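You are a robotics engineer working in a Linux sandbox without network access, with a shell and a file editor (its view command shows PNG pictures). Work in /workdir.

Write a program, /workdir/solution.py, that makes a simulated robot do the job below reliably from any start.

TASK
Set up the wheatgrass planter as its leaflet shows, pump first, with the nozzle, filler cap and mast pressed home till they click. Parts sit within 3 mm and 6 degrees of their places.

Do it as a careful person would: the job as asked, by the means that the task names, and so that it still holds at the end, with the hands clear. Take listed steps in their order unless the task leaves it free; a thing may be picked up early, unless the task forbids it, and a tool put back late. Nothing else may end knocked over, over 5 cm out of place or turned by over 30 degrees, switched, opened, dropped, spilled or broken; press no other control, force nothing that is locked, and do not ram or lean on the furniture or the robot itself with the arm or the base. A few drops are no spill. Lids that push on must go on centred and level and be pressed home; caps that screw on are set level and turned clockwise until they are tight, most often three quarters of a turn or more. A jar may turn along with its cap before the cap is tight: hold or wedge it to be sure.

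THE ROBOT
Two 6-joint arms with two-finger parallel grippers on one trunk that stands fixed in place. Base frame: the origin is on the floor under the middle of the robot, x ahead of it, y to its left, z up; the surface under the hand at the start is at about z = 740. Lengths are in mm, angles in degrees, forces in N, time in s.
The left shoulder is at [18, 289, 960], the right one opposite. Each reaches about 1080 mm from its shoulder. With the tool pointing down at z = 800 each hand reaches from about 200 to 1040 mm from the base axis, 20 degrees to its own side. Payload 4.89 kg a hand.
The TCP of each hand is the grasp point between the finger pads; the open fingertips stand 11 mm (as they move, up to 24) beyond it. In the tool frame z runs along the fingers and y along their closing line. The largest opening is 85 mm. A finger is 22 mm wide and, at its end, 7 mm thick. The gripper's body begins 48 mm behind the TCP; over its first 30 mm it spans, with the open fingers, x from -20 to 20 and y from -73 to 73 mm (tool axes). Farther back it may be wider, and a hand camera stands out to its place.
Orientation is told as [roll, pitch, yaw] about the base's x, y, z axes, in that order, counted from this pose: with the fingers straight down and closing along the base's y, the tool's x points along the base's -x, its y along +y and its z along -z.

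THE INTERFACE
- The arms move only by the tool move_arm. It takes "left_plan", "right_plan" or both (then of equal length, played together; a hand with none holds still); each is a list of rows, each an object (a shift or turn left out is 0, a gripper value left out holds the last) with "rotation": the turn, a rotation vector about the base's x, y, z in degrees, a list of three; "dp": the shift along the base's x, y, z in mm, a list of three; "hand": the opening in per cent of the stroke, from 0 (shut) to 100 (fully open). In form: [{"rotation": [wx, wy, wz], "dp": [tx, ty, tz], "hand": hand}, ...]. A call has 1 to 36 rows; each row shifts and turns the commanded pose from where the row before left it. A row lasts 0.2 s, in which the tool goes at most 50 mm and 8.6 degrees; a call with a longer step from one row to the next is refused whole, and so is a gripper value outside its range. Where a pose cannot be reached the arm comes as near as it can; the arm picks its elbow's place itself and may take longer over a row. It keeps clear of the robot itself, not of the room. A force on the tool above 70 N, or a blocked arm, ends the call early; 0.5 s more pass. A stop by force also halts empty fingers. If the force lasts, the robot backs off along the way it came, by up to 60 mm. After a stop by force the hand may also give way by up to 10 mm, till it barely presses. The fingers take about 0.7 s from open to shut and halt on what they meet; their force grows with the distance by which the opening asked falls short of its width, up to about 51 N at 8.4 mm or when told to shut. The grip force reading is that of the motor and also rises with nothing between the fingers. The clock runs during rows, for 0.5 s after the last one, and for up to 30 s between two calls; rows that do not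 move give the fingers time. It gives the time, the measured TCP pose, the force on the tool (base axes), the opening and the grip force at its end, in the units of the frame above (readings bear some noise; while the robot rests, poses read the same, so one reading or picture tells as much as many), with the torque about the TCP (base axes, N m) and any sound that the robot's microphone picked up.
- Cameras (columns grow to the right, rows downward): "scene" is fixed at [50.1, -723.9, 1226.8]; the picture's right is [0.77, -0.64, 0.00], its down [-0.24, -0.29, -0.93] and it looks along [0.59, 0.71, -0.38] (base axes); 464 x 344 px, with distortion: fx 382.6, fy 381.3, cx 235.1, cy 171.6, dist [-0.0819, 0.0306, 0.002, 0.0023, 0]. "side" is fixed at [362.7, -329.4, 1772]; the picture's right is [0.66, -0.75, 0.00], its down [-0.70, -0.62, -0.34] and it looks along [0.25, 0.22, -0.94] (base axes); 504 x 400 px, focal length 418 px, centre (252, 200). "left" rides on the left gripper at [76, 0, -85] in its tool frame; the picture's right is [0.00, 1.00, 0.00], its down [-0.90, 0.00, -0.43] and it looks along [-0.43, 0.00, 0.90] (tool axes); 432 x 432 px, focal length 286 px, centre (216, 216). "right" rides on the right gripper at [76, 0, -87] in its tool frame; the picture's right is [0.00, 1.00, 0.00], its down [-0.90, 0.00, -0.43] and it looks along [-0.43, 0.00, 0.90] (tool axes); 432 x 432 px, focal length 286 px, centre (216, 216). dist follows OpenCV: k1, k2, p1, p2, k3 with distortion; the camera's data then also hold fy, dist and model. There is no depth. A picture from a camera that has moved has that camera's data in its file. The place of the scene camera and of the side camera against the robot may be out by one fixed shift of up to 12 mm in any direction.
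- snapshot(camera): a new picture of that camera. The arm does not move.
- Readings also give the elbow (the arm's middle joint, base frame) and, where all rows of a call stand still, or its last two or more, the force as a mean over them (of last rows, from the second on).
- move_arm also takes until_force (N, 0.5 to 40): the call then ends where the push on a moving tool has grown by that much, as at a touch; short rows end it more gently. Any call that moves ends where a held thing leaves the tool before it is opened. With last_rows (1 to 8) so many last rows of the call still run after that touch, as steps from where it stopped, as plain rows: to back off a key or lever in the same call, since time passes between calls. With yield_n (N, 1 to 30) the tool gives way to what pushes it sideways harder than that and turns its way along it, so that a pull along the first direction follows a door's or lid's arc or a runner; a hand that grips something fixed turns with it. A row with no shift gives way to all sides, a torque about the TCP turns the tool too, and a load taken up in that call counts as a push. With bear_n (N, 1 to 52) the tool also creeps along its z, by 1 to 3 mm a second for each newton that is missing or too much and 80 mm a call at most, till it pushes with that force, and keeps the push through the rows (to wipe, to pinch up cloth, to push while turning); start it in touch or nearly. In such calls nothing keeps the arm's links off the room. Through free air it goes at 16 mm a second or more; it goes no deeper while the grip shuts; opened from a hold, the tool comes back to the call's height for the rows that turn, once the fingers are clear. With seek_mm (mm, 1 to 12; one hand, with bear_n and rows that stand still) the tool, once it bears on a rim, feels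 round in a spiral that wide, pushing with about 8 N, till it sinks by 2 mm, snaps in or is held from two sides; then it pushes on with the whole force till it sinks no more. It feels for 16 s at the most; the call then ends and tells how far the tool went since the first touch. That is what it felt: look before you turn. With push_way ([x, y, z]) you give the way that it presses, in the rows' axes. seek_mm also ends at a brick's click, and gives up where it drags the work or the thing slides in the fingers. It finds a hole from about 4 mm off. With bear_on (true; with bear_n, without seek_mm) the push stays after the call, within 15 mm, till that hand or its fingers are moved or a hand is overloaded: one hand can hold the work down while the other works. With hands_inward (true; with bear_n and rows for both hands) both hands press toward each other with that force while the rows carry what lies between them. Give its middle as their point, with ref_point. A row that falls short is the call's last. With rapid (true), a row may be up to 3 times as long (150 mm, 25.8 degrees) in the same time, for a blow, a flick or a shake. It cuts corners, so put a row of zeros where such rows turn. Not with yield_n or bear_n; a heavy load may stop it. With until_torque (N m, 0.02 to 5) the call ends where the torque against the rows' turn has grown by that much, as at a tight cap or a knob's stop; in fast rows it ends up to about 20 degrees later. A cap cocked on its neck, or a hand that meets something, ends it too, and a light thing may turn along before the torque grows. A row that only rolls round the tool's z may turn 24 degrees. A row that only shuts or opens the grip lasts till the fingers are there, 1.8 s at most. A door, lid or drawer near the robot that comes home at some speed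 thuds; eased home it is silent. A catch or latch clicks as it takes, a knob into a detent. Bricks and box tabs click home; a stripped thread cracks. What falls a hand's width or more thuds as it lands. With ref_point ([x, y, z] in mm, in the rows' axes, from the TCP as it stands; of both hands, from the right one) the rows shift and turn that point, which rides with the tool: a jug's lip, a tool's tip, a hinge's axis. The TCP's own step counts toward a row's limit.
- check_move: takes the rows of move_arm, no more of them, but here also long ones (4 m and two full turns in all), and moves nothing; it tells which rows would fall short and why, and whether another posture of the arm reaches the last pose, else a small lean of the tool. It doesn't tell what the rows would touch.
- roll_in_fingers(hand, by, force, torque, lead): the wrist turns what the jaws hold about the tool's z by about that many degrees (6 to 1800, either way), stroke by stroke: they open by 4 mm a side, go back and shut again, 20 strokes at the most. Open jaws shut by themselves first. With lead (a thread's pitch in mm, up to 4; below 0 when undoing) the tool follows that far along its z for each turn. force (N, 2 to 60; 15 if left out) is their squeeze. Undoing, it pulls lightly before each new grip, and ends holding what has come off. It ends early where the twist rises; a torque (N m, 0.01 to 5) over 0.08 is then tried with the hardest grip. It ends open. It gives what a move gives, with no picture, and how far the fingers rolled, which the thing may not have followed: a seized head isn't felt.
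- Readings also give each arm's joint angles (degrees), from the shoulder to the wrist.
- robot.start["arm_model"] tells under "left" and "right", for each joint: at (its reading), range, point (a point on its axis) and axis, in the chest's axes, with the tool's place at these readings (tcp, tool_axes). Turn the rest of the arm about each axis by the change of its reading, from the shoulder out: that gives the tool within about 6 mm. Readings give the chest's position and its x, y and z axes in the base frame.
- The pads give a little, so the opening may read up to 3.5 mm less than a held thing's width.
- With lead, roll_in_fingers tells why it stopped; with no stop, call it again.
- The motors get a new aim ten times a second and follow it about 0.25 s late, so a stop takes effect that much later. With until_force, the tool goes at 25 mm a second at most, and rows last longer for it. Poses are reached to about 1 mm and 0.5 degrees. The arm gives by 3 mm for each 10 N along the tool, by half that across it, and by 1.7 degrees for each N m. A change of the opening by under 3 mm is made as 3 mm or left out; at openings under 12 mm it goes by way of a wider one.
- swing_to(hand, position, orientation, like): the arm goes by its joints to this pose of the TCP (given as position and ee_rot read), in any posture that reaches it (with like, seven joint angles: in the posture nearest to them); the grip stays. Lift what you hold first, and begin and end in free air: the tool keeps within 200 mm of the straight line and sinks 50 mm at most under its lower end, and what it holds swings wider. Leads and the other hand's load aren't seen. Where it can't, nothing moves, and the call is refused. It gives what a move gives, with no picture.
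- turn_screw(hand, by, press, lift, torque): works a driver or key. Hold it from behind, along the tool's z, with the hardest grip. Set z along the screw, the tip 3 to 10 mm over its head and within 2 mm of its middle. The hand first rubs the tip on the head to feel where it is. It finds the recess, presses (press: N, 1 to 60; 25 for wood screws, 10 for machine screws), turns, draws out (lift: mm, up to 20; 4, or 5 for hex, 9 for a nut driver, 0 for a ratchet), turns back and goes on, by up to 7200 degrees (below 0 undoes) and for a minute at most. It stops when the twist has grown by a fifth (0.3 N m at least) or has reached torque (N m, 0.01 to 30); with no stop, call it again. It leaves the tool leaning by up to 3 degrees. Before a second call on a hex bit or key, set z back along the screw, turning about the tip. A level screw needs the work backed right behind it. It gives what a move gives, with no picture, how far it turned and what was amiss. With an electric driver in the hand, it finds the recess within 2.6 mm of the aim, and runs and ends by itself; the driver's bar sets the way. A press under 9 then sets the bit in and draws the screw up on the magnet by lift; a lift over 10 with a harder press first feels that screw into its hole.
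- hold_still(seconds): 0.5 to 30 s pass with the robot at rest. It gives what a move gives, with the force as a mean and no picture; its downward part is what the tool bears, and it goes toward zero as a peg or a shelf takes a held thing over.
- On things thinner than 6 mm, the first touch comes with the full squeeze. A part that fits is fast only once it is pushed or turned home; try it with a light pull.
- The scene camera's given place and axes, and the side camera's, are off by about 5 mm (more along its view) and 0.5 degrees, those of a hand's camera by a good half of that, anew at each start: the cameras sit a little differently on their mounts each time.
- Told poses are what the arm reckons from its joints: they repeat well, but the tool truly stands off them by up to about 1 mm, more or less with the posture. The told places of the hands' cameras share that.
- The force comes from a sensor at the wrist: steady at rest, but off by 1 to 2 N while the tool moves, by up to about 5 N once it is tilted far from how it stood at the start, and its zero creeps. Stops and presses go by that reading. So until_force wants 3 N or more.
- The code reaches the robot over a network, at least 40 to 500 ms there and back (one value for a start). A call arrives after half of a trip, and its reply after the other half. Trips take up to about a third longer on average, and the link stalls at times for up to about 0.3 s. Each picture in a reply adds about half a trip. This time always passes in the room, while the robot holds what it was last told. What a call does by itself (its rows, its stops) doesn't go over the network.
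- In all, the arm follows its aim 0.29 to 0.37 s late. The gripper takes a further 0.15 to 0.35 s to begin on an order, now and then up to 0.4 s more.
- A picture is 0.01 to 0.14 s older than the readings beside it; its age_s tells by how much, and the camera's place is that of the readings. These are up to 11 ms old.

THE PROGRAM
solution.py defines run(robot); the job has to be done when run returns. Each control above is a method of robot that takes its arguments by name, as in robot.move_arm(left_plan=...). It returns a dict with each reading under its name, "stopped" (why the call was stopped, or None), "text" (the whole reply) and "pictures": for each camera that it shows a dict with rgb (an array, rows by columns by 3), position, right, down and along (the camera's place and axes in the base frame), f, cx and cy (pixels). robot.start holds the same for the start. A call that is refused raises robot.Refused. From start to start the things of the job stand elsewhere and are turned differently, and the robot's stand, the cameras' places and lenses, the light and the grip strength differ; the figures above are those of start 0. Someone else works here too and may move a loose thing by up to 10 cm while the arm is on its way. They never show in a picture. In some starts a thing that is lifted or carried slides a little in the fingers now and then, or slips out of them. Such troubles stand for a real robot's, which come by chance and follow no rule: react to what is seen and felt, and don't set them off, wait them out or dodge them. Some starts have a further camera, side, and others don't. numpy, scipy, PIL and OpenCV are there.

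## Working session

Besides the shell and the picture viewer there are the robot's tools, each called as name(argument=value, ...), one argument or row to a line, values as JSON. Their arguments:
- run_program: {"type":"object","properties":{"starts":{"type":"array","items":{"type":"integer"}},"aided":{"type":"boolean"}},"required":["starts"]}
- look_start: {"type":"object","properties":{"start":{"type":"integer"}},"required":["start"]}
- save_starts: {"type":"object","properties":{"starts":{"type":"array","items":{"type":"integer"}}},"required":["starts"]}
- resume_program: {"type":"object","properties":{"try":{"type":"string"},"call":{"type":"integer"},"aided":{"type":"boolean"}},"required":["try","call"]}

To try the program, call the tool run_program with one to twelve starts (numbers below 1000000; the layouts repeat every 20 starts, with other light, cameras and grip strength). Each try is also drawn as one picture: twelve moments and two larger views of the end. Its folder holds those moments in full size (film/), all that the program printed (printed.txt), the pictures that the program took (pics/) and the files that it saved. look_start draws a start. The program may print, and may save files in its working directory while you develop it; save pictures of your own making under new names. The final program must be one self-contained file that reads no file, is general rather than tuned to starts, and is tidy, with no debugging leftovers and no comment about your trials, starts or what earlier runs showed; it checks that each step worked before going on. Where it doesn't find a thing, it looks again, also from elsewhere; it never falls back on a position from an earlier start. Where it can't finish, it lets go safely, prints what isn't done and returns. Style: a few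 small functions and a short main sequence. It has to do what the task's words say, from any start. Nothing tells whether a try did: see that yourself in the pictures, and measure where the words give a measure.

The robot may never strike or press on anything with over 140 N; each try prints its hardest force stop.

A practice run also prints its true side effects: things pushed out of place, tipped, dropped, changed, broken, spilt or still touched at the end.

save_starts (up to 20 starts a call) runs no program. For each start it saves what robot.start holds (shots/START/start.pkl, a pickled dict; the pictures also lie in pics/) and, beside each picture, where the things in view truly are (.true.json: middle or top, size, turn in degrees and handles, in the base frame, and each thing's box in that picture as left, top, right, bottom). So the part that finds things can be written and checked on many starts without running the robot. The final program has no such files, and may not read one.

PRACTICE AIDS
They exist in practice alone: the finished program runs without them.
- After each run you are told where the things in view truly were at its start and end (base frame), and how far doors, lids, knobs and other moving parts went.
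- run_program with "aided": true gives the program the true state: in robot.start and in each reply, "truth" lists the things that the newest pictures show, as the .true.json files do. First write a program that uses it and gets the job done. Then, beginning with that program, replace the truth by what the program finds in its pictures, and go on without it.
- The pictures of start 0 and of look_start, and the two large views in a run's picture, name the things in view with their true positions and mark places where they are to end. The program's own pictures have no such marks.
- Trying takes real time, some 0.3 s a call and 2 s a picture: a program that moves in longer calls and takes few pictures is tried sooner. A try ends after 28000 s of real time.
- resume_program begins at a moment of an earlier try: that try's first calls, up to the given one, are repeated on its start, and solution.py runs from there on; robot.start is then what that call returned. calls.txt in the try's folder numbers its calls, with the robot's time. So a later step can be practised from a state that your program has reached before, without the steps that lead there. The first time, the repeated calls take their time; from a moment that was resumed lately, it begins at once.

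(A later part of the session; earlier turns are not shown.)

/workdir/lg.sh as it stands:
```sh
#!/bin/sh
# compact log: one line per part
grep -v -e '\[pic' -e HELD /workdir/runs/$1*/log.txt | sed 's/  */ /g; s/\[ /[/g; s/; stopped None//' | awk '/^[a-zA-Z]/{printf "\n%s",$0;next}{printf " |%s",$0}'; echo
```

run_program(
  starts=[23,24,25,26,27,28,29,30,31,32,33,35],
  aided=true,
)

```text
start 23: the program ran to its end; ended at 642 s after 319 calls; force stops 0; side effects: none; picture: runs/012_start23/film.png
truly, at the start (base frame, mm): black water pump middle [894.0, -188.0, 759.0], turned -82.0 degrees; teal planter deck middle [796.0, 75.0, 755.0], turned -95.0 degrees; black net pot middle [482.0, -113.0, 761.0], turned 103.0 degrees; brown seed pod middle [558.0, -185.0, 764.0], turned 12.0 degrees; clear dome middle [404.0, 217.0, 757.0], turned 5.0 degrees; black net pot middle [427.0, 10.0, 761.0], turned 165.0 degrees; brown seed pod middle [526.0, 39.0, 764.0], turned 146.0 degrees; clear dome middle [449.0, 414.0, 757.0], turned 162.0 degrees; black net pot middle [754.0, -122.0, 761.0], turned 116.0 degrees; brown seed pod middle [528.0, -47.0, 764.0], turned 146.0 degrees; clear dome middle [470.0, 246.0, 757.0], turned 20.0 degrees; black net pot middle [648.0, -175.0, 761.0], turned 169.0 degrees; brown seed pod middle [843.0, -138.0, 764.0], turned 147.0 degrees; clear dome middle [549.0, 343.0, 757.0], turned 28.0 degrees; red level float middle [571.0, -130.0, 767.0], turned 143.0 degrees; white lamp hood middle [805.0, 396.0, 750.0], turned 180.0 degrees
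truly, at the end (base frame, mm): black water pump middle [602.0, 101.0, 764.0], turned -90.0 degrees; teal planter deck middle [626.0, 100.0, 817.0], turned -90.0 degrees; black net pot middle [639.0, 133.0, 801.0], turned 103.0 degrees; brown seed pod middle [640.0, 4.0, 807.0], turned -38.0 degrees; clear dome middle [639.0, 4.0, 830.0], turned 5.0 degrees; black net pot middle [640.0, 197.0, 801.0], turned 165.0 degrees; brown seed pod middle [640.0, 196.0, 807.0], turned 146.0 degrees; clear dome middle [639.0, 196.0, 830.0], turned 102.0 degrees; black net pot middle [639.0, 67.0, 801.0], turned 117.0 degrees; brown seed pod middle [638.0, 132.0, 807.0], turned 147.0 degrees; clear dome middle [639.0, 67.0, 830.0], turned 50.0 degrees; black net pot middle [639.0, 4.0, 801.0], turned 169.0 degrees; brown seed pod middle [640.0, 68.0, 807.0], turned 149.0 degrees; clear dome middle [639.0, 132.0, 830.0], turned 58.0 degrees; red level float middle [594.0, 36.0, 799.0], turned 143.0 degrees; white lamp hood middle [661.0, 100.0, 920.0], turned -90.0 degrees
  touch True [-0.   0.2  0.5]
  seated 0.46 [-0.8  0.5] | calls 319 real 816 s

start 24: the program ran to its end; ended at 194 s after 90 calls; force stops 0; side effects: none; picture: runs/012_start24/film.png
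truly, at the start (base frame, mm): black water pump middle [572.0, -144.0, 759.0], turned -13.0 degrees; teal planter deck middle [737.0, 38.0, 755.0], turned -91.0 degrees; black net pot middle [498.0, -171.0, 761.0], turned 15.0 degrees; brown seed pod middle [494.0, -260.0, 764.0], turned 144.0 degrees; clear dome middle [356.0, 241.0, 757.0], turned -147.0 degrees; black net pot middle [584.0, -223.0, 761.0], turned 31.0 degrees; brown seed pod middle [570.0, -290.0, 764.0], turned 60.0 degrees; clear dome middle [595.0, 326.0, 757.0], turned -12.0 degrees; black net pot middle [867.0, -282.0, 761.0], turned -7.0 degrees; brown seed pod middle [739.0, -175.0, 764.0], turned -24.0 degrees; clear dome middle [446.0, 61.0, 757.0], turned 0.0 degrees; black net pot middle [307.0, -81.0, 761.0], turned -154.0 degrees; brown seed pod middle [629.0, -134.0, 764.0], turned -99.0 degrees; clear dome middle [576.0, 240.0, 757.0], turned -172.0 degrees; red level float middle [749.0, -309.0, 767.0], turned -3.0 degrees; white lamp hood middle [870.0, 376.0, 750.0], turned -147.0 degrees
truly, at the end (base frame, mm): black water pump middle [572.0, -144.0, 759.0], turned -13.0 degrees; teal planter deck middle [737.0, 38.0, 755.0], turned -91.0 degrees; black net pot middle [498.0, -171.0, 761.0], turned 15.0 degrees; brown seed pod middle [494.0, -260.0, 764.0], turned 144.0 degrees; clear dome middle [356.0, 241.0, 757.0], turned -147.0 degrees; black net pot middle [584.0, -223.0, 761.0], turned 31.0 degrees; brown seed pod middle [570.0, -290.0, 764.0], turned 60.0 degrees; clear dome middle [595.0, 326.0, 757.0], turned -12.0 degrees; black net pot middle [867.0, -282.0, 761.0], turned -7.0 degrees; brown seed pod middle [739.0, -175.0, 764.0], turned -24.0 degrees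; clear dome middle [446.0, 61.0, 757.0], turned 0.0 degrees; black net pot middle [307.0, -81.0, 761.0], turned -154.0 degrees; brown seed pod middle [629.0, -134.0, 764.0], turned -99.0 degrees; clear dome middle [576.0, 240.0, 757.0], turned -172.0 degrees; red level float middle [749.0, -309.0, 767.0], turned -3.0 degrees; white lamp hood middle [870.0, 376.0, 750.0], turned -147.0 degrees
  hunt pump [((0.58), ([193.,  54.])), ((0.54), ([193., -41.]))]
Not done: the pump could not be taken | calls 90 real 276 s

start 25: the program ran to its end; ended at 228 s after 97 calls; force stops 0; side effects: none; picture: runs/012_start25/film.png
truly, at the start (base frame, mm): black water pump middle [788.0, -97.0, 759.0], turned 125.0 degrees; teal planter deck middle [782.0, 84.0, 755.0], turned -90.0 degrees; black net pot middle [753.0, -185.0, 761.0], turned 176.0 degrees; brown seed pod middle [514.0, 92.0, 764.0], turned 53.0 degrees; clear dome middle [560.0, 365.0, 757.0], turned -48.0 degrees; black net pot middle [574.0, -102.0, 761.0], turned -107.0 degrees; brown seed pod middle [375.0, 60.0, 764.0], turned -48.0 degrees; clear dome middle [428.0, 125.0, 757.0], turned 126.0 degrees; black net pot middle [823.0, -166.0, 761.0], turned -106.0 degrees; brown seed pod middle [636.0, -92.0, 764.0], turned -102.0 degrees; clear dome middle [462.0, 378.0, 757.0], turned 124.0 degrees; black net pot middle [402.0, -128.0, 761.0], turned 68.0 degrees; brown seed pod middle [841.0, -271.0, 764.0], turned 118.0 degrees; clear dome middle [510.0, 176.0, 757.0], turned 145.0 degrees; red level float middle [682.0, -174.0, 767.0], turned -162.0 degrees; white lamp hood middle [821.0, 396.0, 750.0], turned -174.0 degrees
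truly, at the end (base frame, mm): black water pump middle [602.0, 100.0, 764.0], turned 90.0 degrees; teal planter deck middle [782.0, 84.0, 755.0], turned -90.0 degrees; black net pot middle [753.0, -185.0, 761.0], turned 176.0 degrees; brown seed pod middle [514.0, 92.0, 764.0], turned 53.0 degrees; clear dome middle [560.0, 365.0, 757.0], turned -48.0 degrees; black net pot middle [574.0, -102.0, 761.0], turned -107.0 degrees; brown seed pod middle [375.0, 60.0, 764.0], turned -48.0 degrees; clear dome middle [428.0, 125.0, 757.0], turned 126.0 degrees; black net pot middle [823.0, -166.0, 761.0], turned -106.0 degrees; brown seed pod middle [636.0, -92.0, 764.0], turned -102.0 degrees; clear dome middle [462.0, 378.0, 757.0], turned 124.0 degrees; black net pot middle [402.0, -128.0, 761.0], turned 68.0 degrees; brown seed pod middle [841.0, -271.0, 764.0], turned 118.0 degrees; clear dome middle [510.0, 176.0, 757.0], turned 145.0 degrees; red level float middle [682.0, -174.0, 767.0], turned -162.0 degrees; white lamp hood middle [821.0, 396.0, 750.0], turned -174.0 degrees
  deck close 0.94 shift [0. 0.]
Not done: the deck could not be taken | calls 97 real 304 s

start 26: the program ran to its end; ended at 257 s after 97 calls; force stops 0; side effects: none; picture: runs/012_start26/film.png
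truly, at the start (base frame, mm): black water pump middle [500.0, -143.0, 759.0], turned -35.0 degrees; teal planter deck middle [734.0, 77.0, 755.0], turned -91.0 degrees; black net pot middle [435.0, 54.0, 761.0], turned -70.0 degrees; brown seed pod middle [470.0, -11.0, 764.0], turned -15.0 degrees; clear dome middle [544.0, 268.0, 757.0], turned 45.0 degrees; black net pot middle [846.0, -324.0, 761.0], turned 94.0 degrees; brown seed pod middle [635.0, -303.0, 764.0], turned 95.0 degrees; clear dome middle [415.0, 259.0, 757.0], turned 78.0 degrees; black net pot middle [668.0, -158.0, 761.0], turned 104.0 degrees; brown seed pod middle [833.0, -240.0, 764.0], turned 98.0 degrees; clear dome middle [417.0, 334.0, 757.0], turned 46.0 degrees; black net pot middle [722.0, -255.0, 761.0], turned -134.0 degrees; brown seed pod middle [608.0, -256.0, 764.0], turned 79.0 degrees; clear dome middle [446.0, 121.0, 757.0], turned 3.0 degrees; red level float middle [563.0, -208.0, 767.0], turned 162.0 degrees; white lamp hood middle [872.0, 350.0, 750.0], turned -3.0 degrees
truly, at the end (base frame, mm): black water pump middle [552.0, 50.0, 764.0], turned -90.0 degrees; teal planter deck middle [734.0, 77.0, 755.0], turned -91.0 degrees; black net pot middle [435.0, 54.0, 761.0], turned -70.0 degrees; brown seed pod middle [470.0, -11.0, 764.0], turned -15.0 degrees; clear dome middle [544.0, 268.0, 757.0], turned 45.0 degrees; black net pot middle [846.0, -324.0, 761.0], turned 94.0 degrees; brown seed pod middle [635.0, -303.0, 764.0], turned 95.0 degrees; clear dome middle [415.0, 259.0, 757.0], turned 78.0 degrees; black net pot middle [668.0, -158.0, 761.0], turned 104.0 degrees; brown seed pod middle [833.0, -240.0, 764.0], turned 98.0 degrees; clear dome middle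 [417.0, 334.0, 757.0], turned 46.0 degrees; black net pot middle [722.0, -255.0, 761.0], turned -134.0 degrees; brown seed pod middle [608.0, -256.0, 764.0], turned 79.0 degrees; clear dome middle [446.0, 121.0, 757.0], turned 3.0 degrees; red level float middle [563.0, -208.0, 767.0], turned 162.0 degrees; white lamp hood middle [872.0, 350.0, 750.0], turned -3.0 degrees
  deck close 1.00 shift [-0.1  0.1]
Not done: the deck could not be taken | calls 97 real 319 s

start 27: the program ran to its end; ended at 614 s after 278 calls; force stops 0; side effects: none; picture: runs/012_start27/film.png
truly, at the start (base frame, mm): black water pump middle [507.0, -164.0, 759.0], turned -11.0 degrees; teal planter deck middle [735.0, 97.0, 755.0], turned -88.0 degrees; black net pot middle [474.0, -81.0, 761.0], turned -105.0 degrees; brown seed pod middle [351.0, -96.0, 764.0], turned -37.0 degrees; clear dome middle [431.0, 161.0, 757.0], turned 136.0 degrees; black net pot middle [730.0, -194.0, 761.0], turned -54.0 degrees; brown seed pod middle [756.0, -81.0, 764.0], turned 124.0 degrees; clear dome middle [759.0, 311.0, 757.0], turned 179.0 degrees; black net pot middle [423.0, 21.0, 761.0], turned -85.0 degrees; brown seed pod middle [428.0, -243.0, 764.0], turned 114.0 degrees; clear dome middle [454.0, 361.0, 757.0], turned -21.0 degrees; black net pot middle [571.0, -120.0, 761.0], turned 76.0 degrees; brown seed pod middle [845.0, -205.0, 764.0], turned 45.0 degrees; clear dome middle [410.0, 275.0, 757.0], turned 76.0 degrees; red level float middle [588.0, -181.0, 767.0], turned -98.0 degrees; white lamp hood middle [755.0, 396.0, 750.0], turned 180.0 degrees
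truly, at the end (base frame, mm): black water pump middle [548.0, 99.0, 764.0], turned -89.0 degrees; teal planter deck middle [572.0, 99.0, 817.0], turned -90.0 degrees; black net pot middle [586.0, 131.0, 801.0], turned -102.0 degrees; brown seed pod middle [586.0, 131.0, 807.0], turned -37.0 degrees; clear dome middle [587.0, 3.0, 830.0], turned 136.0 degrees; black net pot middle [588.0, 3.0, 801.0], turned -55.0 degrees; brown seed pod middle [585.0, 195.0, 807.0], turned 125.0 degrees; clear dome middle [759.0, 311.0, 757.0], turned 179.0 degrees; black net pot middle [585.0, 195.0, 801.0], turned -85.0 degrees; brown seed pod middle [588.0, 3.0, 807.0], turned 115.0 degrees; clear dome middle [454.0, 361.0, 757.0], turned -21.0 degrees; black net pot middle [587.0, 68.0, 801.0], turned 136.0 degrees; brown seed pod middle [586.0, 67.0, 807.0], turned 47.0 degrees; clear dome middle [586.0, 67.0, 830.0], turned 77.0 degrees; red level float middle [588.0, -181.0, 767.0], turned -98.0 degrees; white lamp hood middle [755.0, 396.0, 750.0], turned 180.0 degrees
  hunt dome [((0.65), ([758., 311.])), ((0.25), ([902., 435.]))]
Not done: the dome could not be taken | calls 278 real 942 s

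start 28: the program ran to its end; ended at 203 s after 93 calls; force stops 0; side effects: none; picture: runs/012_start28/film.png
truly, at the start (base frame, mm): black water pump middle [446.0, -208.0, 759.0], turned 22.0 degrees; teal planter deck middle [733.0, 7.0, 755.0], turned -92.0 degrees; black net pot middle [670.0, -185.0, 761.0], turned -80.0 degrees; brown seed pod middle [460.0, -137.0, 764.0], turned -80.0 degrees; clear dome middle [520.0, 193.0, 757.0], turned 134.0 degrees; black net pot middle [808.0, -355.0, 761.0], turned 26.0 degrees; brown seed pod middle [784.0, -196.0, 764.0], turned -109.0 degrees; clear dome middle [488.0, 300.0, 757.0], turned 18.0 degrees; black net pot middle [474.0, -277.0, 761.0], turned -102.0 degrees; brown seed pod middle [468.0, -359.0, 764.0], turned 16.0 degrees; clear dome middle [367.0, 221.0, 757.0], turned 162.0 degrees; black net pot middle [658.0, -341.0, 761.0], turned 9.0 degrees; brown seed pod middle [537.0, -182.0, 764.0], turned -32.0 degrees; clear dome middle [418.0, -8.0, 757.0], turned -71.0 degrees; red level float middle [779.0, -285.0, 767.0], turned 12.0 degrees; white lamp hood middle [825.0, 284.0, 750.0], turned 179.0 degrees
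truly, at the end (base frame, mm): black water pump middle [551.0, 1.0, 764.0], turned 90.0 degrees; teal planter deck middle [733.0, 7.0, 755.0], turned -92.0 degrees; black net pot middle [670.0, -185.0, 761.0], turned -80.0 degrees; brown seed pod middle [460.0, -137.0, 764.0], turned -80.0 degrees; clear dome middle [520.0, 193.0, 757.0], turned 134.0 degrees; black net pot middle [808.0, -355.0, 761.0], turned 26.0 degrees; brown seed pod middle [784.0, -196.0, 764.0], turned -109.0 degrees; clear dome middle [488.0, 300.0, 757.0], turned 18.0 degrees; black net pot middle [474.0, -277.0, 761.0], turned -102.0 degrees; brown seed pod middle [468.0, -359.0, 764.0], turned 16.0 degrees; clear dome middle [367.0, 221.0, 757.0], turned 162.0 degrees; black net pot middle [658.0, -341.0, 761.0], turned 9.0 degrees; brown seed pod middle [537.0, -182.0, 764.0], turned -32.0 degrees; clear dome middle [418.0, -8.0, 757.0], turned -71.0 degrees; red level float middle [779.0, -285.0, 767.0], turned 12.0 degrees; white lamp hood middle [825.0, 284.0, 750.0], turned 179.0 degrees
  deck close 1.00 shift [ 0.  -0.2]
Not done: the deck could not be taken | calls 93 real 280 s

start 29: the program ran to its end; ended at 704 s after 306 calls; force stops 0; side effects: none; picture: runs/012_start29/film.png
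truly, at the start (base frame, mm): black water pump middle [859.0, -207.0, 759.0], turned -3.0 degrees; teal planter deck middle [740.0, 50.0, 755.0], turned -90.0 degrees; black net pot middle [436.0, -146.0, 761.0], turned 121.0 degrees; brown seed pod middle [388.0, -232.0, 764.0], turned -63.0 degrees; clear dome middle [398.0, -69.0, 757.0], turned 88.0 degrees; black net pot middle [660.0, -168.0, 761.0], turned -39.0 degrees; brown seed pod middle [697.0, -295.0, 764.0], turned -106.0 degrees; clear dome middle [526.0, 298.0, 757.0], turned 147.0 degrees; black net pot middle [907.0, -281.0, 761.0], turned -82.0 degrees; brown seed pod middle [475.0, -222.0, 764.0], turned -65.0 degrees; clear dome middle [419.0, 86.0, 757.0], turned -83.0 degrees; black net pot middle [564.0, -248.0, 761.0], turned 84.0 degrees; brown seed pod middle [810.0, -263.0, 764.0], turned 89.0 degrees; clear dome middle [316.0, 158.0, 757.0], turned -4.0 degrees; red level float middle [670.0, -247.0, 767.0], turned -37.0 degrees; white lamp hood middle [776.0, 346.0, 750.0], turned 180.0 degrees
truly, at the end (base frame, mm): black water pump middle [551.0, 50.0, 764.0], turned -90.0 degrees; teal planter deck middle [575.0, 49.0, 817.0], turned -90.0 degrees; black net pot middle [589.0, 145.0, 801.0], turned 121.0 degrees; brown seed pod middle [589.0, 81.0, 807.0], turned -63.0 degrees; clear dome middle [590.0, -47.0, 830.0], turned 88.0 degrees; black net pot middle [589.0, 82.0, 801.0], turned -30.0 degrees; brown seed pod middle [589.0, -46.0, 807.0], turned -16.0 degrees; clear dome middle [588.0, 146.0, 830.0], turned 118.0 degrees; black net pot middle [589.0, -47.0, 801.0], turned -81.0 degrees; brown seed pod middle [589.0, 145.0, 807.0], turned -64.0 degrees; clear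 dome middle [589.0, 17.0, 830.0], turned -113.0 degrees; black net pot middle [590.0, 17.0, 801.0], turned 84.0 degrees; brown seed pod middle [589.0, 17.0, 807.0], turned 89.0 degrees; clear dome middle [589.0, 81.0, 830.0], turned -4.0 degrees; red level float middle [544.0, -15.0, 799.0], turned -45.0 degrees; white lamp hood middle [611.0, 50.0, 920.0], turned -91.0 degrees
  press False [0.7 0.  0.1]
  seated 0.74 [0.4 0.1] | calls 306 real 841 s

start 30: the program ran to its end; ended at 76 s after 39 calls; force stops 0; side effects: none; picture: runs/012_start30/film.png
truly, at the start (base frame, mm): black water pump middle [639.0, -109.0, 759.0], turned -38.0 degrees; teal planter deck middle [790.0, 150.0, 755.0], turned -90.0 degrees; black net pot middle [407.0, 106.0, 761.0], turned -52.0 degrees; brown seed pod middle [482.0, 152.0, 764.0], turned -164.0 degrees; clear dome middle [817.0, 329.0, 757.0], turned -165.0 degrees; black net pot middle [502.0, 35.0, 761.0], turned -163.0 degrees; brown seed pod middle [766.0, -32.0, 764.0], turned -83.0 degrees; clear dome middle [572.0, 397.0, 757.0], turned -174.0 degrees; black net pot middle [433.0, -152.0, 761.0], turned -100.0 degrees; brown seed pod middle [704.0, -26.0, 764.0], turned 65.0 degrees; clear dome middle [564.0, 328.0, 757.0], turned -88.0 degrees; black net pot middle [733.0, -167.0, 761.0], turned -118.0 degrees; brown seed pod middle [552.0, -136.0, 764.0], turned -80.0 degrees; clear dome middle [454.0, 370.0, 757.0], turned -18.0 degrees; red level float middle [648.0, -54.0, 767.0], turned -146.0 degrees; white lamp hood middle [870.0, 436.0, 750.0], turned -176.0 degrees
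truly, at the end (base frame, mm): black water pump middle [639.0, -109.0, 759.0], turned -38.0 degrees; teal planter deck middle [790.0, 150.0, 755.0], turned -90.0 degrees; black net pot middle [407.0, 106.0, 761.0], turned -52.0 degrees; brown seed pod middle [482.0, 152.0, 764.0], turned -164.0 degrees; clear dome middle [817.0, 329.0, 757.0], turned -165.0 degrees; black net pot middle [502.0, 35.0, 761.0], turned -163.0 degrees; brown seed pod middle [766.0, -32.0, 764.0], turned -83.0 degrees; clear dome middle [572.0, 397.0, 757.0], turned -174.0 degrees; black net pot middle [433.0, -152.0, 761.0], turned -100.0 degrees; brown seed pod middle [704.0, -26.0, 764.0], turned 65.0 degrees; clear dome middle [564.0, 328.0, 757.0], turned -88.0 degrees; black net pot middle [733.0, -167.0, 761.0], turned -118.0 degrees; brown seed pod middle [552.0, -136.0, 764.0], turned -80.0 degrees; clear dome middle [454.0, 370.0, 757.0], turned -18.0 degrees; red level float middle [648.0, -54.0, 767.0], turned -146.0 degrees; white lamp hood middle [870.0, 436.0, 750.0], turned -176.0 degrees
Not done: the right arm did not get where it was sent | calls 39 real 56 s

start 31: the program ran to its end; ended at 79 s after 36 calls; force stops 0; side effects: none; picture: runs/012_start31/film.png
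truly, at the start (base frame, mm): black water pump middle [791.0, -96.0, 759.0], turned -34.0 degrees; teal planter deck middle [775.0, 188.0, 755.0], turned -89.0 degrees; black net pot middle [461.0, -36.0, 761.0], turned -18.0 degrees; brown seed pod middle [663.0, -205.0, 764.0], turned -40.0 degrees; clear dome middle [406.0, 140.0, 757.0], turned 167.0 degrees; black net pot middle [579.0, -52.0, 761.0], turned -16.0 degrees; brown seed pod middle [785.0, 1.0, 764.0], turned -101.0 degrees; clear dome middle [496.0, 170.0, 757.0], turned -156.0 degrees; black net pot middle [478.0, 57.0, 761.0], turned -119.0 degrees; brown seed pod middle [534.0, -140.0, 764.0], turned 113.0 degrees; clear dome middle [534.0, 441.0, 757.0], turned -19.0 degrees; black net pot middle [789.0, -168.0, 761.0], turned 172.0 degrees; brown seed pod middle [710.0, -48.0, 764.0], turned -84.0 degrees; clear dome middle [411.0, 294.0, 757.0], turned -25.0 degrees; red level float middle [549.0, -206.0, 767.0], turned -137.0 degrees; white lamp hood middle [805.0, 446.0, 750.0], turned 180.0 degrees
truly, at the end (base frame, mm): black water pump middle [791.0, -96.0, 759.0], turned -34.0 degrees; teal planter deck middle [775.0, 188.0, 755.0], turned -89.0 degrees; black net pot middle [461.0, -36.0, 761.0], turned -18.0 degrees; brown seed pod middle [663.0, -205.0, 764.0], turned -40.0 degrees; clear dome middle [406.0, 140.0, 757.0], turned 167.0 degrees; black net pot middle [579.0, -52.0, 761.0], turned -16.0 degrees; brown seed pod middle [785.0, 1.0, 764.0], turned -101.0 degrees; clear dome middle [496.0, 170.0, 757.0], turned -156.0 degrees; black net pot middle [478.0, 57.0, 761.0], turned -119.0 degrees; brown seed pod middle [534.0, -140.0, 764.0], turned 113.0 degrees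; clear dome middle [534.0, 441.0, 757.0], turned -19.0 degrees; black net pot middle [789.0, -168.0, 761.0], turned 172.0 degrees; brown seed pod middle [710.0, -48.0, 764.0], turned -84.0 degrees; clear dome middle [411.0, 294.0, 757.0], turned -25.0 degrees; red level float middle [549.0, -206.0, 767.0], turned -137.0 degrees; white lamp hood middle [805.0, 446.0, 750.0], turned 180.0 degrees
Not done: the right arm did not get where it was sent | calls 36 real 58 s

start 32: the program ran to its end; ended at 231 s after 95 calls; force stops 0; side effects: none; picture: runs/012_start32/film.png
truly, at the start (base frame, mm): black water pump middle [895.0, -187.0, 759.0], turned -40.0 degrees; teal planter deck middle [784.0, 93.0, 755.0], turned -89.0 degrees; black net pot middle [429.0, -220.0, 761.0], turned 83.0 degrees; brown seed pod middle [701.0, -253.0, 764.0], turned -152.0 degrees; clear dome middle [618.0, 311.0, 757.0], turned -40.0 degrees; black net pot middle [467.0, 138.0, 761.0], turned -36.0 degrees; brown seed pod middle [746.0, -167.0, 764.0], turned -34.0 degrees; clear dome middle [476.0, 288.0, 757.0], turned 73.0 degrees; black net pot middle [830.0, -170.0, 761.0], turned 171.0 degrees; brown seed pod middle [512.0, -82.0, 764.0], turned -119.0 degrees; clear dome middle [518.0, 45.0, 757.0], turned -45.0 degrees; black net pot middle [440.0, -32.0, 761.0], turned 64.0 degrees; brown seed pod middle [519.0, -274.0, 764.0], turned -131.0 degrees; clear dome middle [431.0, 398.0, 757.0], turned -6.0 degrees; red level float middle [639.0, -229.0, 767.0], turned 31.0 degrees; white lamp hood middle [819.0, 392.0, 750.0], turned 179.0 degrees
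truly, at the end (base frame, mm): black water pump middle [602.0, 101.0, 764.0], turned -90.0 degrees; teal planter deck middle [784.0, 93.0, 755.0], turned -89.0 degrees; black net pot middle [429.0, -220.0, 761.0], turned 83.0 degrees; brown seed pod middle [701.0, -253.0, 764.0], turned -152.0 degrees; clear dome middle [618.0, 311.0, 757.0], turned -40.0 degrees; black net pot middle [467.0, 138.0, 761.0], turned -36.0 degrees; brown seed pod middle [746.0, -167.0, 764.0], turned -34.0 degrees; clear dome middle [476.0, 288.0, 757.0], turned 73.0 degrees; black net pot middle [830.0, -170.0, 761.0], turned 171.0 degrees; brown seed pod middle [512.0, -82.0, 764.0], turned -119.0 degrees; clear dome middle [518.0, 45.0, 757.0], turned -45.0 degrees; black net pot middle [440.0, -32.0, 761.0], turned 64.0 degrees; brown seed pod middle [519.0, -274.0, 764.0], turned -131.0 degrees; clear dome middle [431.0, 398.0, 757.0], turned -6.0 degrees; red level float middle [639.0, -229.0, 767.0], turned 31.0 degrees; white lamp hood middle [819.0, 392.0, 750.0], turned 179.0 degrees
  deck close 0.94 shift [ 0.1 -0.4]
Not done: the deck could not be taken | calls 95 real 282 s

start 33: the program ran to its end; ended at 301 s after 131 calls; force stops 0; side effects: none; picture: runs/012_start33/film.png
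truly, at the start (base frame, mm): black water pump middle [707.0, -203.0, 759.0], turned -112.0 degrees; teal planter deck middle [799.0, 79.0, 755.0], turned -93.0 degrees; black net pot middle [661.0, -115.0, 761.0], turned -19.0 degrees; brown seed pod middle [813.0, -109.0, 764.0], turned 120.0 degrees; clear dome middle [394.0, 270.0, 757.0], turned -77.0 degrees; black net pot middle [481.0, 6.0, 761.0], turned 160.0 degrees; brown seed pod middle [443.0, -64.0, 764.0], turned -153.0 degrees; clear dome middle [418.0, 100.0, 757.0], turned -83.0 degrees; black net pot middle [487.0, 83.0, 761.0], turned 80.0 degrees; brown seed pod middle [729.0, -131.0, 764.0], turned 162.0 degrees; clear dome middle [574.0, 292.0, 757.0], turned -135.0 degrees; black net pot middle [583.0, -118.0, 761.0], turned 128.0 degrees; brown seed pod middle [806.0, -261.0, 764.0], turned -114.0 degrees; clear dome middle [523.0, 393.0, 757.0], turned 2.0 degrees; red level float middle [799.0, -170.0, 767.0], turned 74.0 degrees; white lamp hood middle [887.0, 320.0, 750.0], turned 179.0 degrees
truly, at the end (base frame, mm): black water pump middle [601.0, 100.0, 764.0], turned -90.0 degrees; teal planter deck middle [625.0, 100.0, 817.0], turned -90.0 degrees; black net pot middle [641.0, -153.0, 759.0], turned -25.0 degrees; brown seed pod middle [813.0, -109.0, 764.0], turned 120.0 degrees; clear dome middle [394.0, 270.0, 757.0], turned -77.0 degrees; black net pot middle [481.0, 6.0, 761.0], turned 160.0 degrees; brown seed pod middle [443.0, -64.0, 764.0], turned -153.0 degrees; clear dome middle [418.0, 100.0, 757.0], turned -83.0 degrees; black net pot middle [487.0, 83.0, 761.0], turned 80.0 degrees; brown seed pod middle [729.0, -131.0, 764.0], turned 162.0 degrees; clear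 dome middle [574.0, 292.0, 757.0], turned -135.0 degrees; black net pot middle [638.0, 5.0, 801.0], turned 88.0 degrees; brown seed pod middle [806.0, -261.0, 764.0], turned -114.0 degrees; clear dome middle [523.0, 393.0, 757.0], turned 2.0 degrees; red level float middle [799.0, -170.0, 767.0], turned 74.0 degrees; white lamp hood middle [887.0, 320.0, 750.0], turned 179.0 degrees
  hunt pot [((0.5), ([ 637., -153.])), ((0.25), ([631., 297.]))]
Not done: the pot is not to be seen | calls 131 real 354 s

start 35: the program ran to its end; ended at 82 s after 37 calls; force stops 0; side effects: none; picture: runs/012_start35/film.png
truly, at the start (base frame, mm): black water pump middle [685.0, -183.0, 759.0], turned 102.0 degrees; teal planter deck middle [801.0, 127.0, 755.0], turned -83.0 degrees; black net pot middle [414.0, 223.0, 761.0], turned 42.0 degrees; brown seed pod middle [515.0, 16.0, 764.0], turned 148.0 degrees; clear dome middle [643.0, 403.0, 757.0], turned -56.0 degrees; black net pot middle [448.0, 31.0, 761.0], turned -86.0 degrees; brown seed pod middle [341.0, 23.0, 764.0], turned -7.0 degrees; clear dome middle [504.0, 242.0, 757.0], turned 169.0 degrees; black net pot middle [621.0, -51.0, 761.0], turned -156.0 degrees; brown seed pod middle [529.0, -107.0, 764.0], turned -98.0 degrees; clear dome middle [543.0, 357.0, 757.0], turned 1.0 degrees; black net pot middle [848.0, -194.0, 761.0], turned 60.0 degrees; brown seed pod middle [500.0, 89.0, 764.0], turned -147.0 degrees; clear dome middle [446.0, 385.0, 757.0], turned 160.0 degrees; red level float middle [487.0, -169.0, 767.0], turned -133.0 degrees; white lamp hood middle [817.0, 429.0, 750.0], turned -180.0 degrees
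truly, at the end (base frame, mm): black water pump middle [685.0, -183.0, 759.0], turned 102.0 degrees; teal planter deck middle [801.0, 127.0, 755.0], turned -83.0 degrees; black net pot middle [414.0, 223.0, 761.0], turned 42.0 degrees; brown seed pod middle [515.0, 16.0, 764.0], turned 148.0 degrees; clear dome middle [643.0, 403.0, 757.0], turned -56.0 degrees; black net pot middle [448.0, 31.0, 761.0], turned -86.0 degrees; brown seed pod middle [341.0, 23.0, 764.0], turned -7.0 degrees; clear dome middle [504.0, 242.0, 757.0], turned 169.0 degrees; black net pot middle [621.0, -51.0, 761.0], turned -156.0 degrees; brown seed pod middle [529.0, -107.0, 764.0], turned -98.0 degrees; clear dome middle [543.0, 357.0, 757.0], turned 1.0 degrees; black net pot middle [848.0, -194.0, 761.0], turned 60.0 degrees; brown seed pod middle [500.0, 89.0, 764.0], turned -147.0 degrees; clear dome middle [446.0, 385.0, 757.0], turned 160.0 degrees; red level float middle [487.0, -169.0, 767.0], turned -133.0 degrees; white lamp hood middle [817.0, 429.0, 750.0], turned -180.0 degrees
Not done: the right arm did not get where it was sent | calls 37 real 59 s
```

```bash
cd /workdir && for s in 24 25 26 30 31 35 33; do echo "== $s"; ./lg.sh 012_start$s | cut -c1-900; done
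```

```text
== 24

table 740.0 [-2.5 -3.9 -3.2 0.3 -0.1 0. ] [0.1 -2.7 2. -0.1 -0.4 -0. ]
mast 0.70 0.43 0.36
hood 0.86 0.48 0.40
pot 0.96 0.95 0.82 0.81 0.51 0.37
pod 0.95 0.80 0.78 0.77 0.38 0.33
dome 0.98 0.78 0.69 0.64 0.36 0.21
float 0.99 0.34 0.17
cap 0.37 0.29 0.20
nozzle 0.91 0.32 0.30
pump 0.45 0.41 0.38
pump (-24, 0, 5) | pump close 0.52 shift [-0.4 -3.5] | pump close 0.52 shift [-0.6 0.2] | pump close 0.52 shift [0.4 0.1] | pump close 0.50 shift [-0.5 0. ] | hunt pump [((0.49), ([502., -147.])), ((0.41), ([573., -142.]))] | hunt pump [((0.56), ([308., -60.])), ((0.5), ([572., -144.]))] | pump close 0.45 shift [0.1 -2.2] | hunt pump [((0.58), ([193., 54.])), ((0.54), ([193., -41.]))]
Not done: the pump could not be taken
== 25

table 739.3 [-1.4 1.2 -2.5 -0.2 0. -0.1] [0.5 2.7 -4.2 -0.1 -0.5 0.2]
mast 0.62 0.35 0.32
hood 0.90 0.45 0.23
pot 1.00 0.95 0.91 0.89 0.44 0.44
pod 1.00 0.95 0.95 0.90 0.61 0.42
dome 0.93 0.89 0.80 0.44 0.25 0.19
float 0.99 0.46 0.41
cap 1.00 0.43 0.11
nozzle 0.97 0.17 0.14
pump 0.82 0.35 0.32
pump (-24, 0, 5) | pump close 0.80 shift [-0.6 0.6] | held 1.00 1.00 0.6 | planter 0.79 shift [-0.3 -0.7] 0.0 | touch True [0.6 0.3 4.7] | press False [0.5 0.4 0. ] | seated 0.49 [-2.4 -1.9] | planter 0.82 shift [0.5 0. ] 0.0
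nozzle (-24, 0, 33) | nozzle close 0.98 shift [-0.8 1.5] | held 0.64 0.66 -0.8 | planter 0.83 shift [-0.2 -0. ] 0.0 | touch True [0.5 0.4 7.8] | [63 heard snap] | press True [1.3 0.8 -0.5] | seated 1.00 [0.8 -0.6] | planter 0.77 shift [0. 0.1] 0.0
deck (0, 0, 62) | deck close 0.94 shift [-0.8 0.8] | deck close 0.93 shift [-0. -0.1] | deck close 0.94 shift [-0. -0.] | deck close 0.94 shift [-0. 0.] | deck close 0.94 shift [0. 0.]
Not done: the deck could not be taken
== 26

table 739.3 [2.1 -0.3 0.3 -0.2 0.1 0.2] [1. -0.2 7.4 -0. -0.1 -0.2]
mast 0.78 0.46 0.30
hood 0.81 0.56 0.37
pot 0.93 0.92 0.89 0.76 0.29 0.28
pod 0.91 0.87 0.82 0.75 0.45 0.33
dome 0.92 0.91 0.87 0.74 0.22 0.18
float 0.98 0.66 0.46
cap 0.72 0.48 0.33
nozzle 0.99 0.50 0.39
pump 0.54 0.45 0.42
pump (-24, 0, 5) | pump close 0.79 shift [-2.2 -4.5] | held 0.95 0.97 1.1 | planter 0.58 shift [0. 0.2] 0.0 | touch True [0.2 0.1 4.3] | press False [0.2 0.9 0. ] | seated 0.59 [-2.5 -1.7] | planter 0.64 shift [0.2 0.2] 0.0
nozzle (-24, 0, 33) | nozzle close 1.00 shift [-0.7 0.7] | held 0.59 0.56 5.0 | planter 0.55 shift [0. -0.2] 0.0 | touch True [-0.2 -0.8 7.4] | [63 heard snap] | press True [0.9 0.1 -2.4] | seated 1.00 [0.7 -1. ] | planter 0.62 shift [-0.1 -0. ] 0.1
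deck (0, 0, 62) | deck close 1.00 shift [-0.5 0.2] | deck close 1.00 shift [-0.1 -0.1] | deck close 1.00 shift [0. 0.1] | deck close 1.00 shift [0.1 -0.3] | deck close 1.00 shift [-0.1 0.1]
Not done: the deck could not be taken
== 30

Not done: the right arm did not get where it was sent
== 31

Not done: the right arm did not get where it was sent
== 35

Not done: the right arm did not get where it was sent
== 33

table 739.5 [4. 1.2 -0.5 0.2 -0.1 0.1] [2.3 0.2 0. -0.1 -0.3 -0.2]
mast 0.75 0.38 0.29
hood 0.93 0.52 0.29
pot 0.95 0.93 0.83 0.83 0.31 0.28
pod 0.85 0.84 0.84 0.81 0.61 0.47
dome 1.00 0.90 0.86 0.40 0.29 0.29
float 0.95 0.40 0.35
cap 1.00 0.49 0.20
nozzle 0.94 0.14 0.06
pump 0.77 0.40 0.40
pump (-24, 0, 5) | pump close 0.73 shift [-0.2 0.6] | held 0.94 0.99 1.4 | planter 0.43 shift [0. 0.5] 0.1 | touch True [-0.2 -1.7 6.2] | press False [-0.2 -1.5 6.1] | held 0.22 0.24 0.6 | [53 heard None; stopped stopped in row 10 (right hand): it sank and bears again, or is held from two sides; the commanded pose is now the measured one] | seek False [-0.2 -1.1 -0.1] | seated 0.70 [-2.2 1.8] | planter 0.50 shift [0.4 -0.3] 0.2
nozzle (-24, 0, 33) | nozzle close 1.00 shift [0.1 1. ] | held 0.71 0.80 -2.0 | planter 0.45 shift [-0.3 -0.1] 0.2 | touch True [0.2 0.5 7. ] | [67 heard snap] | press True [2.2 0.3 -7.2] | seated 0.95 [-0.1 0.3] | planter 0.43 shift [0. 0.1] 0.1
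deck (0, 0, 62) | deck close 1.00 shift [0.6 -0.7] | held 1.00 1.00 0.1 | planter 0.19 shift [0.3 0. ] 0.1 | touch True [0.3 -0.2 -0.1] | seated 1.00 [0.3 -0.7] | planter 0.94 shift [0.3 -0.6] -0.1
pot (14, -96, 40) | pot close 0.74 shift [0.2 0.7] | held 0.67 0.67 -0.7 | planter 0.87 shift [-0.5 1. ] -0.1 | touch True [0.3 0.5 -0.2] | seated 0.98 [-0.7 1.6] | planter 0.86 shift [0.2 0.4] -0.0
pot (14, -32, 40) | pot close 0.92 shift [0.2 0.4] | [106 heard None; stopped stopped in row 6 (right hand): the held thing left the tool; the commanded pose is now the measured one] | dropped at [661. -114. 913.] | hunt pot [((0.41), ([639., -152.])), ((0.16), ([642., -131.]))] | hunt pot [((0.5), ([637., -153.])), ((0.25), ([631., 297.]))]
Not done: the pot is not to be seen
```

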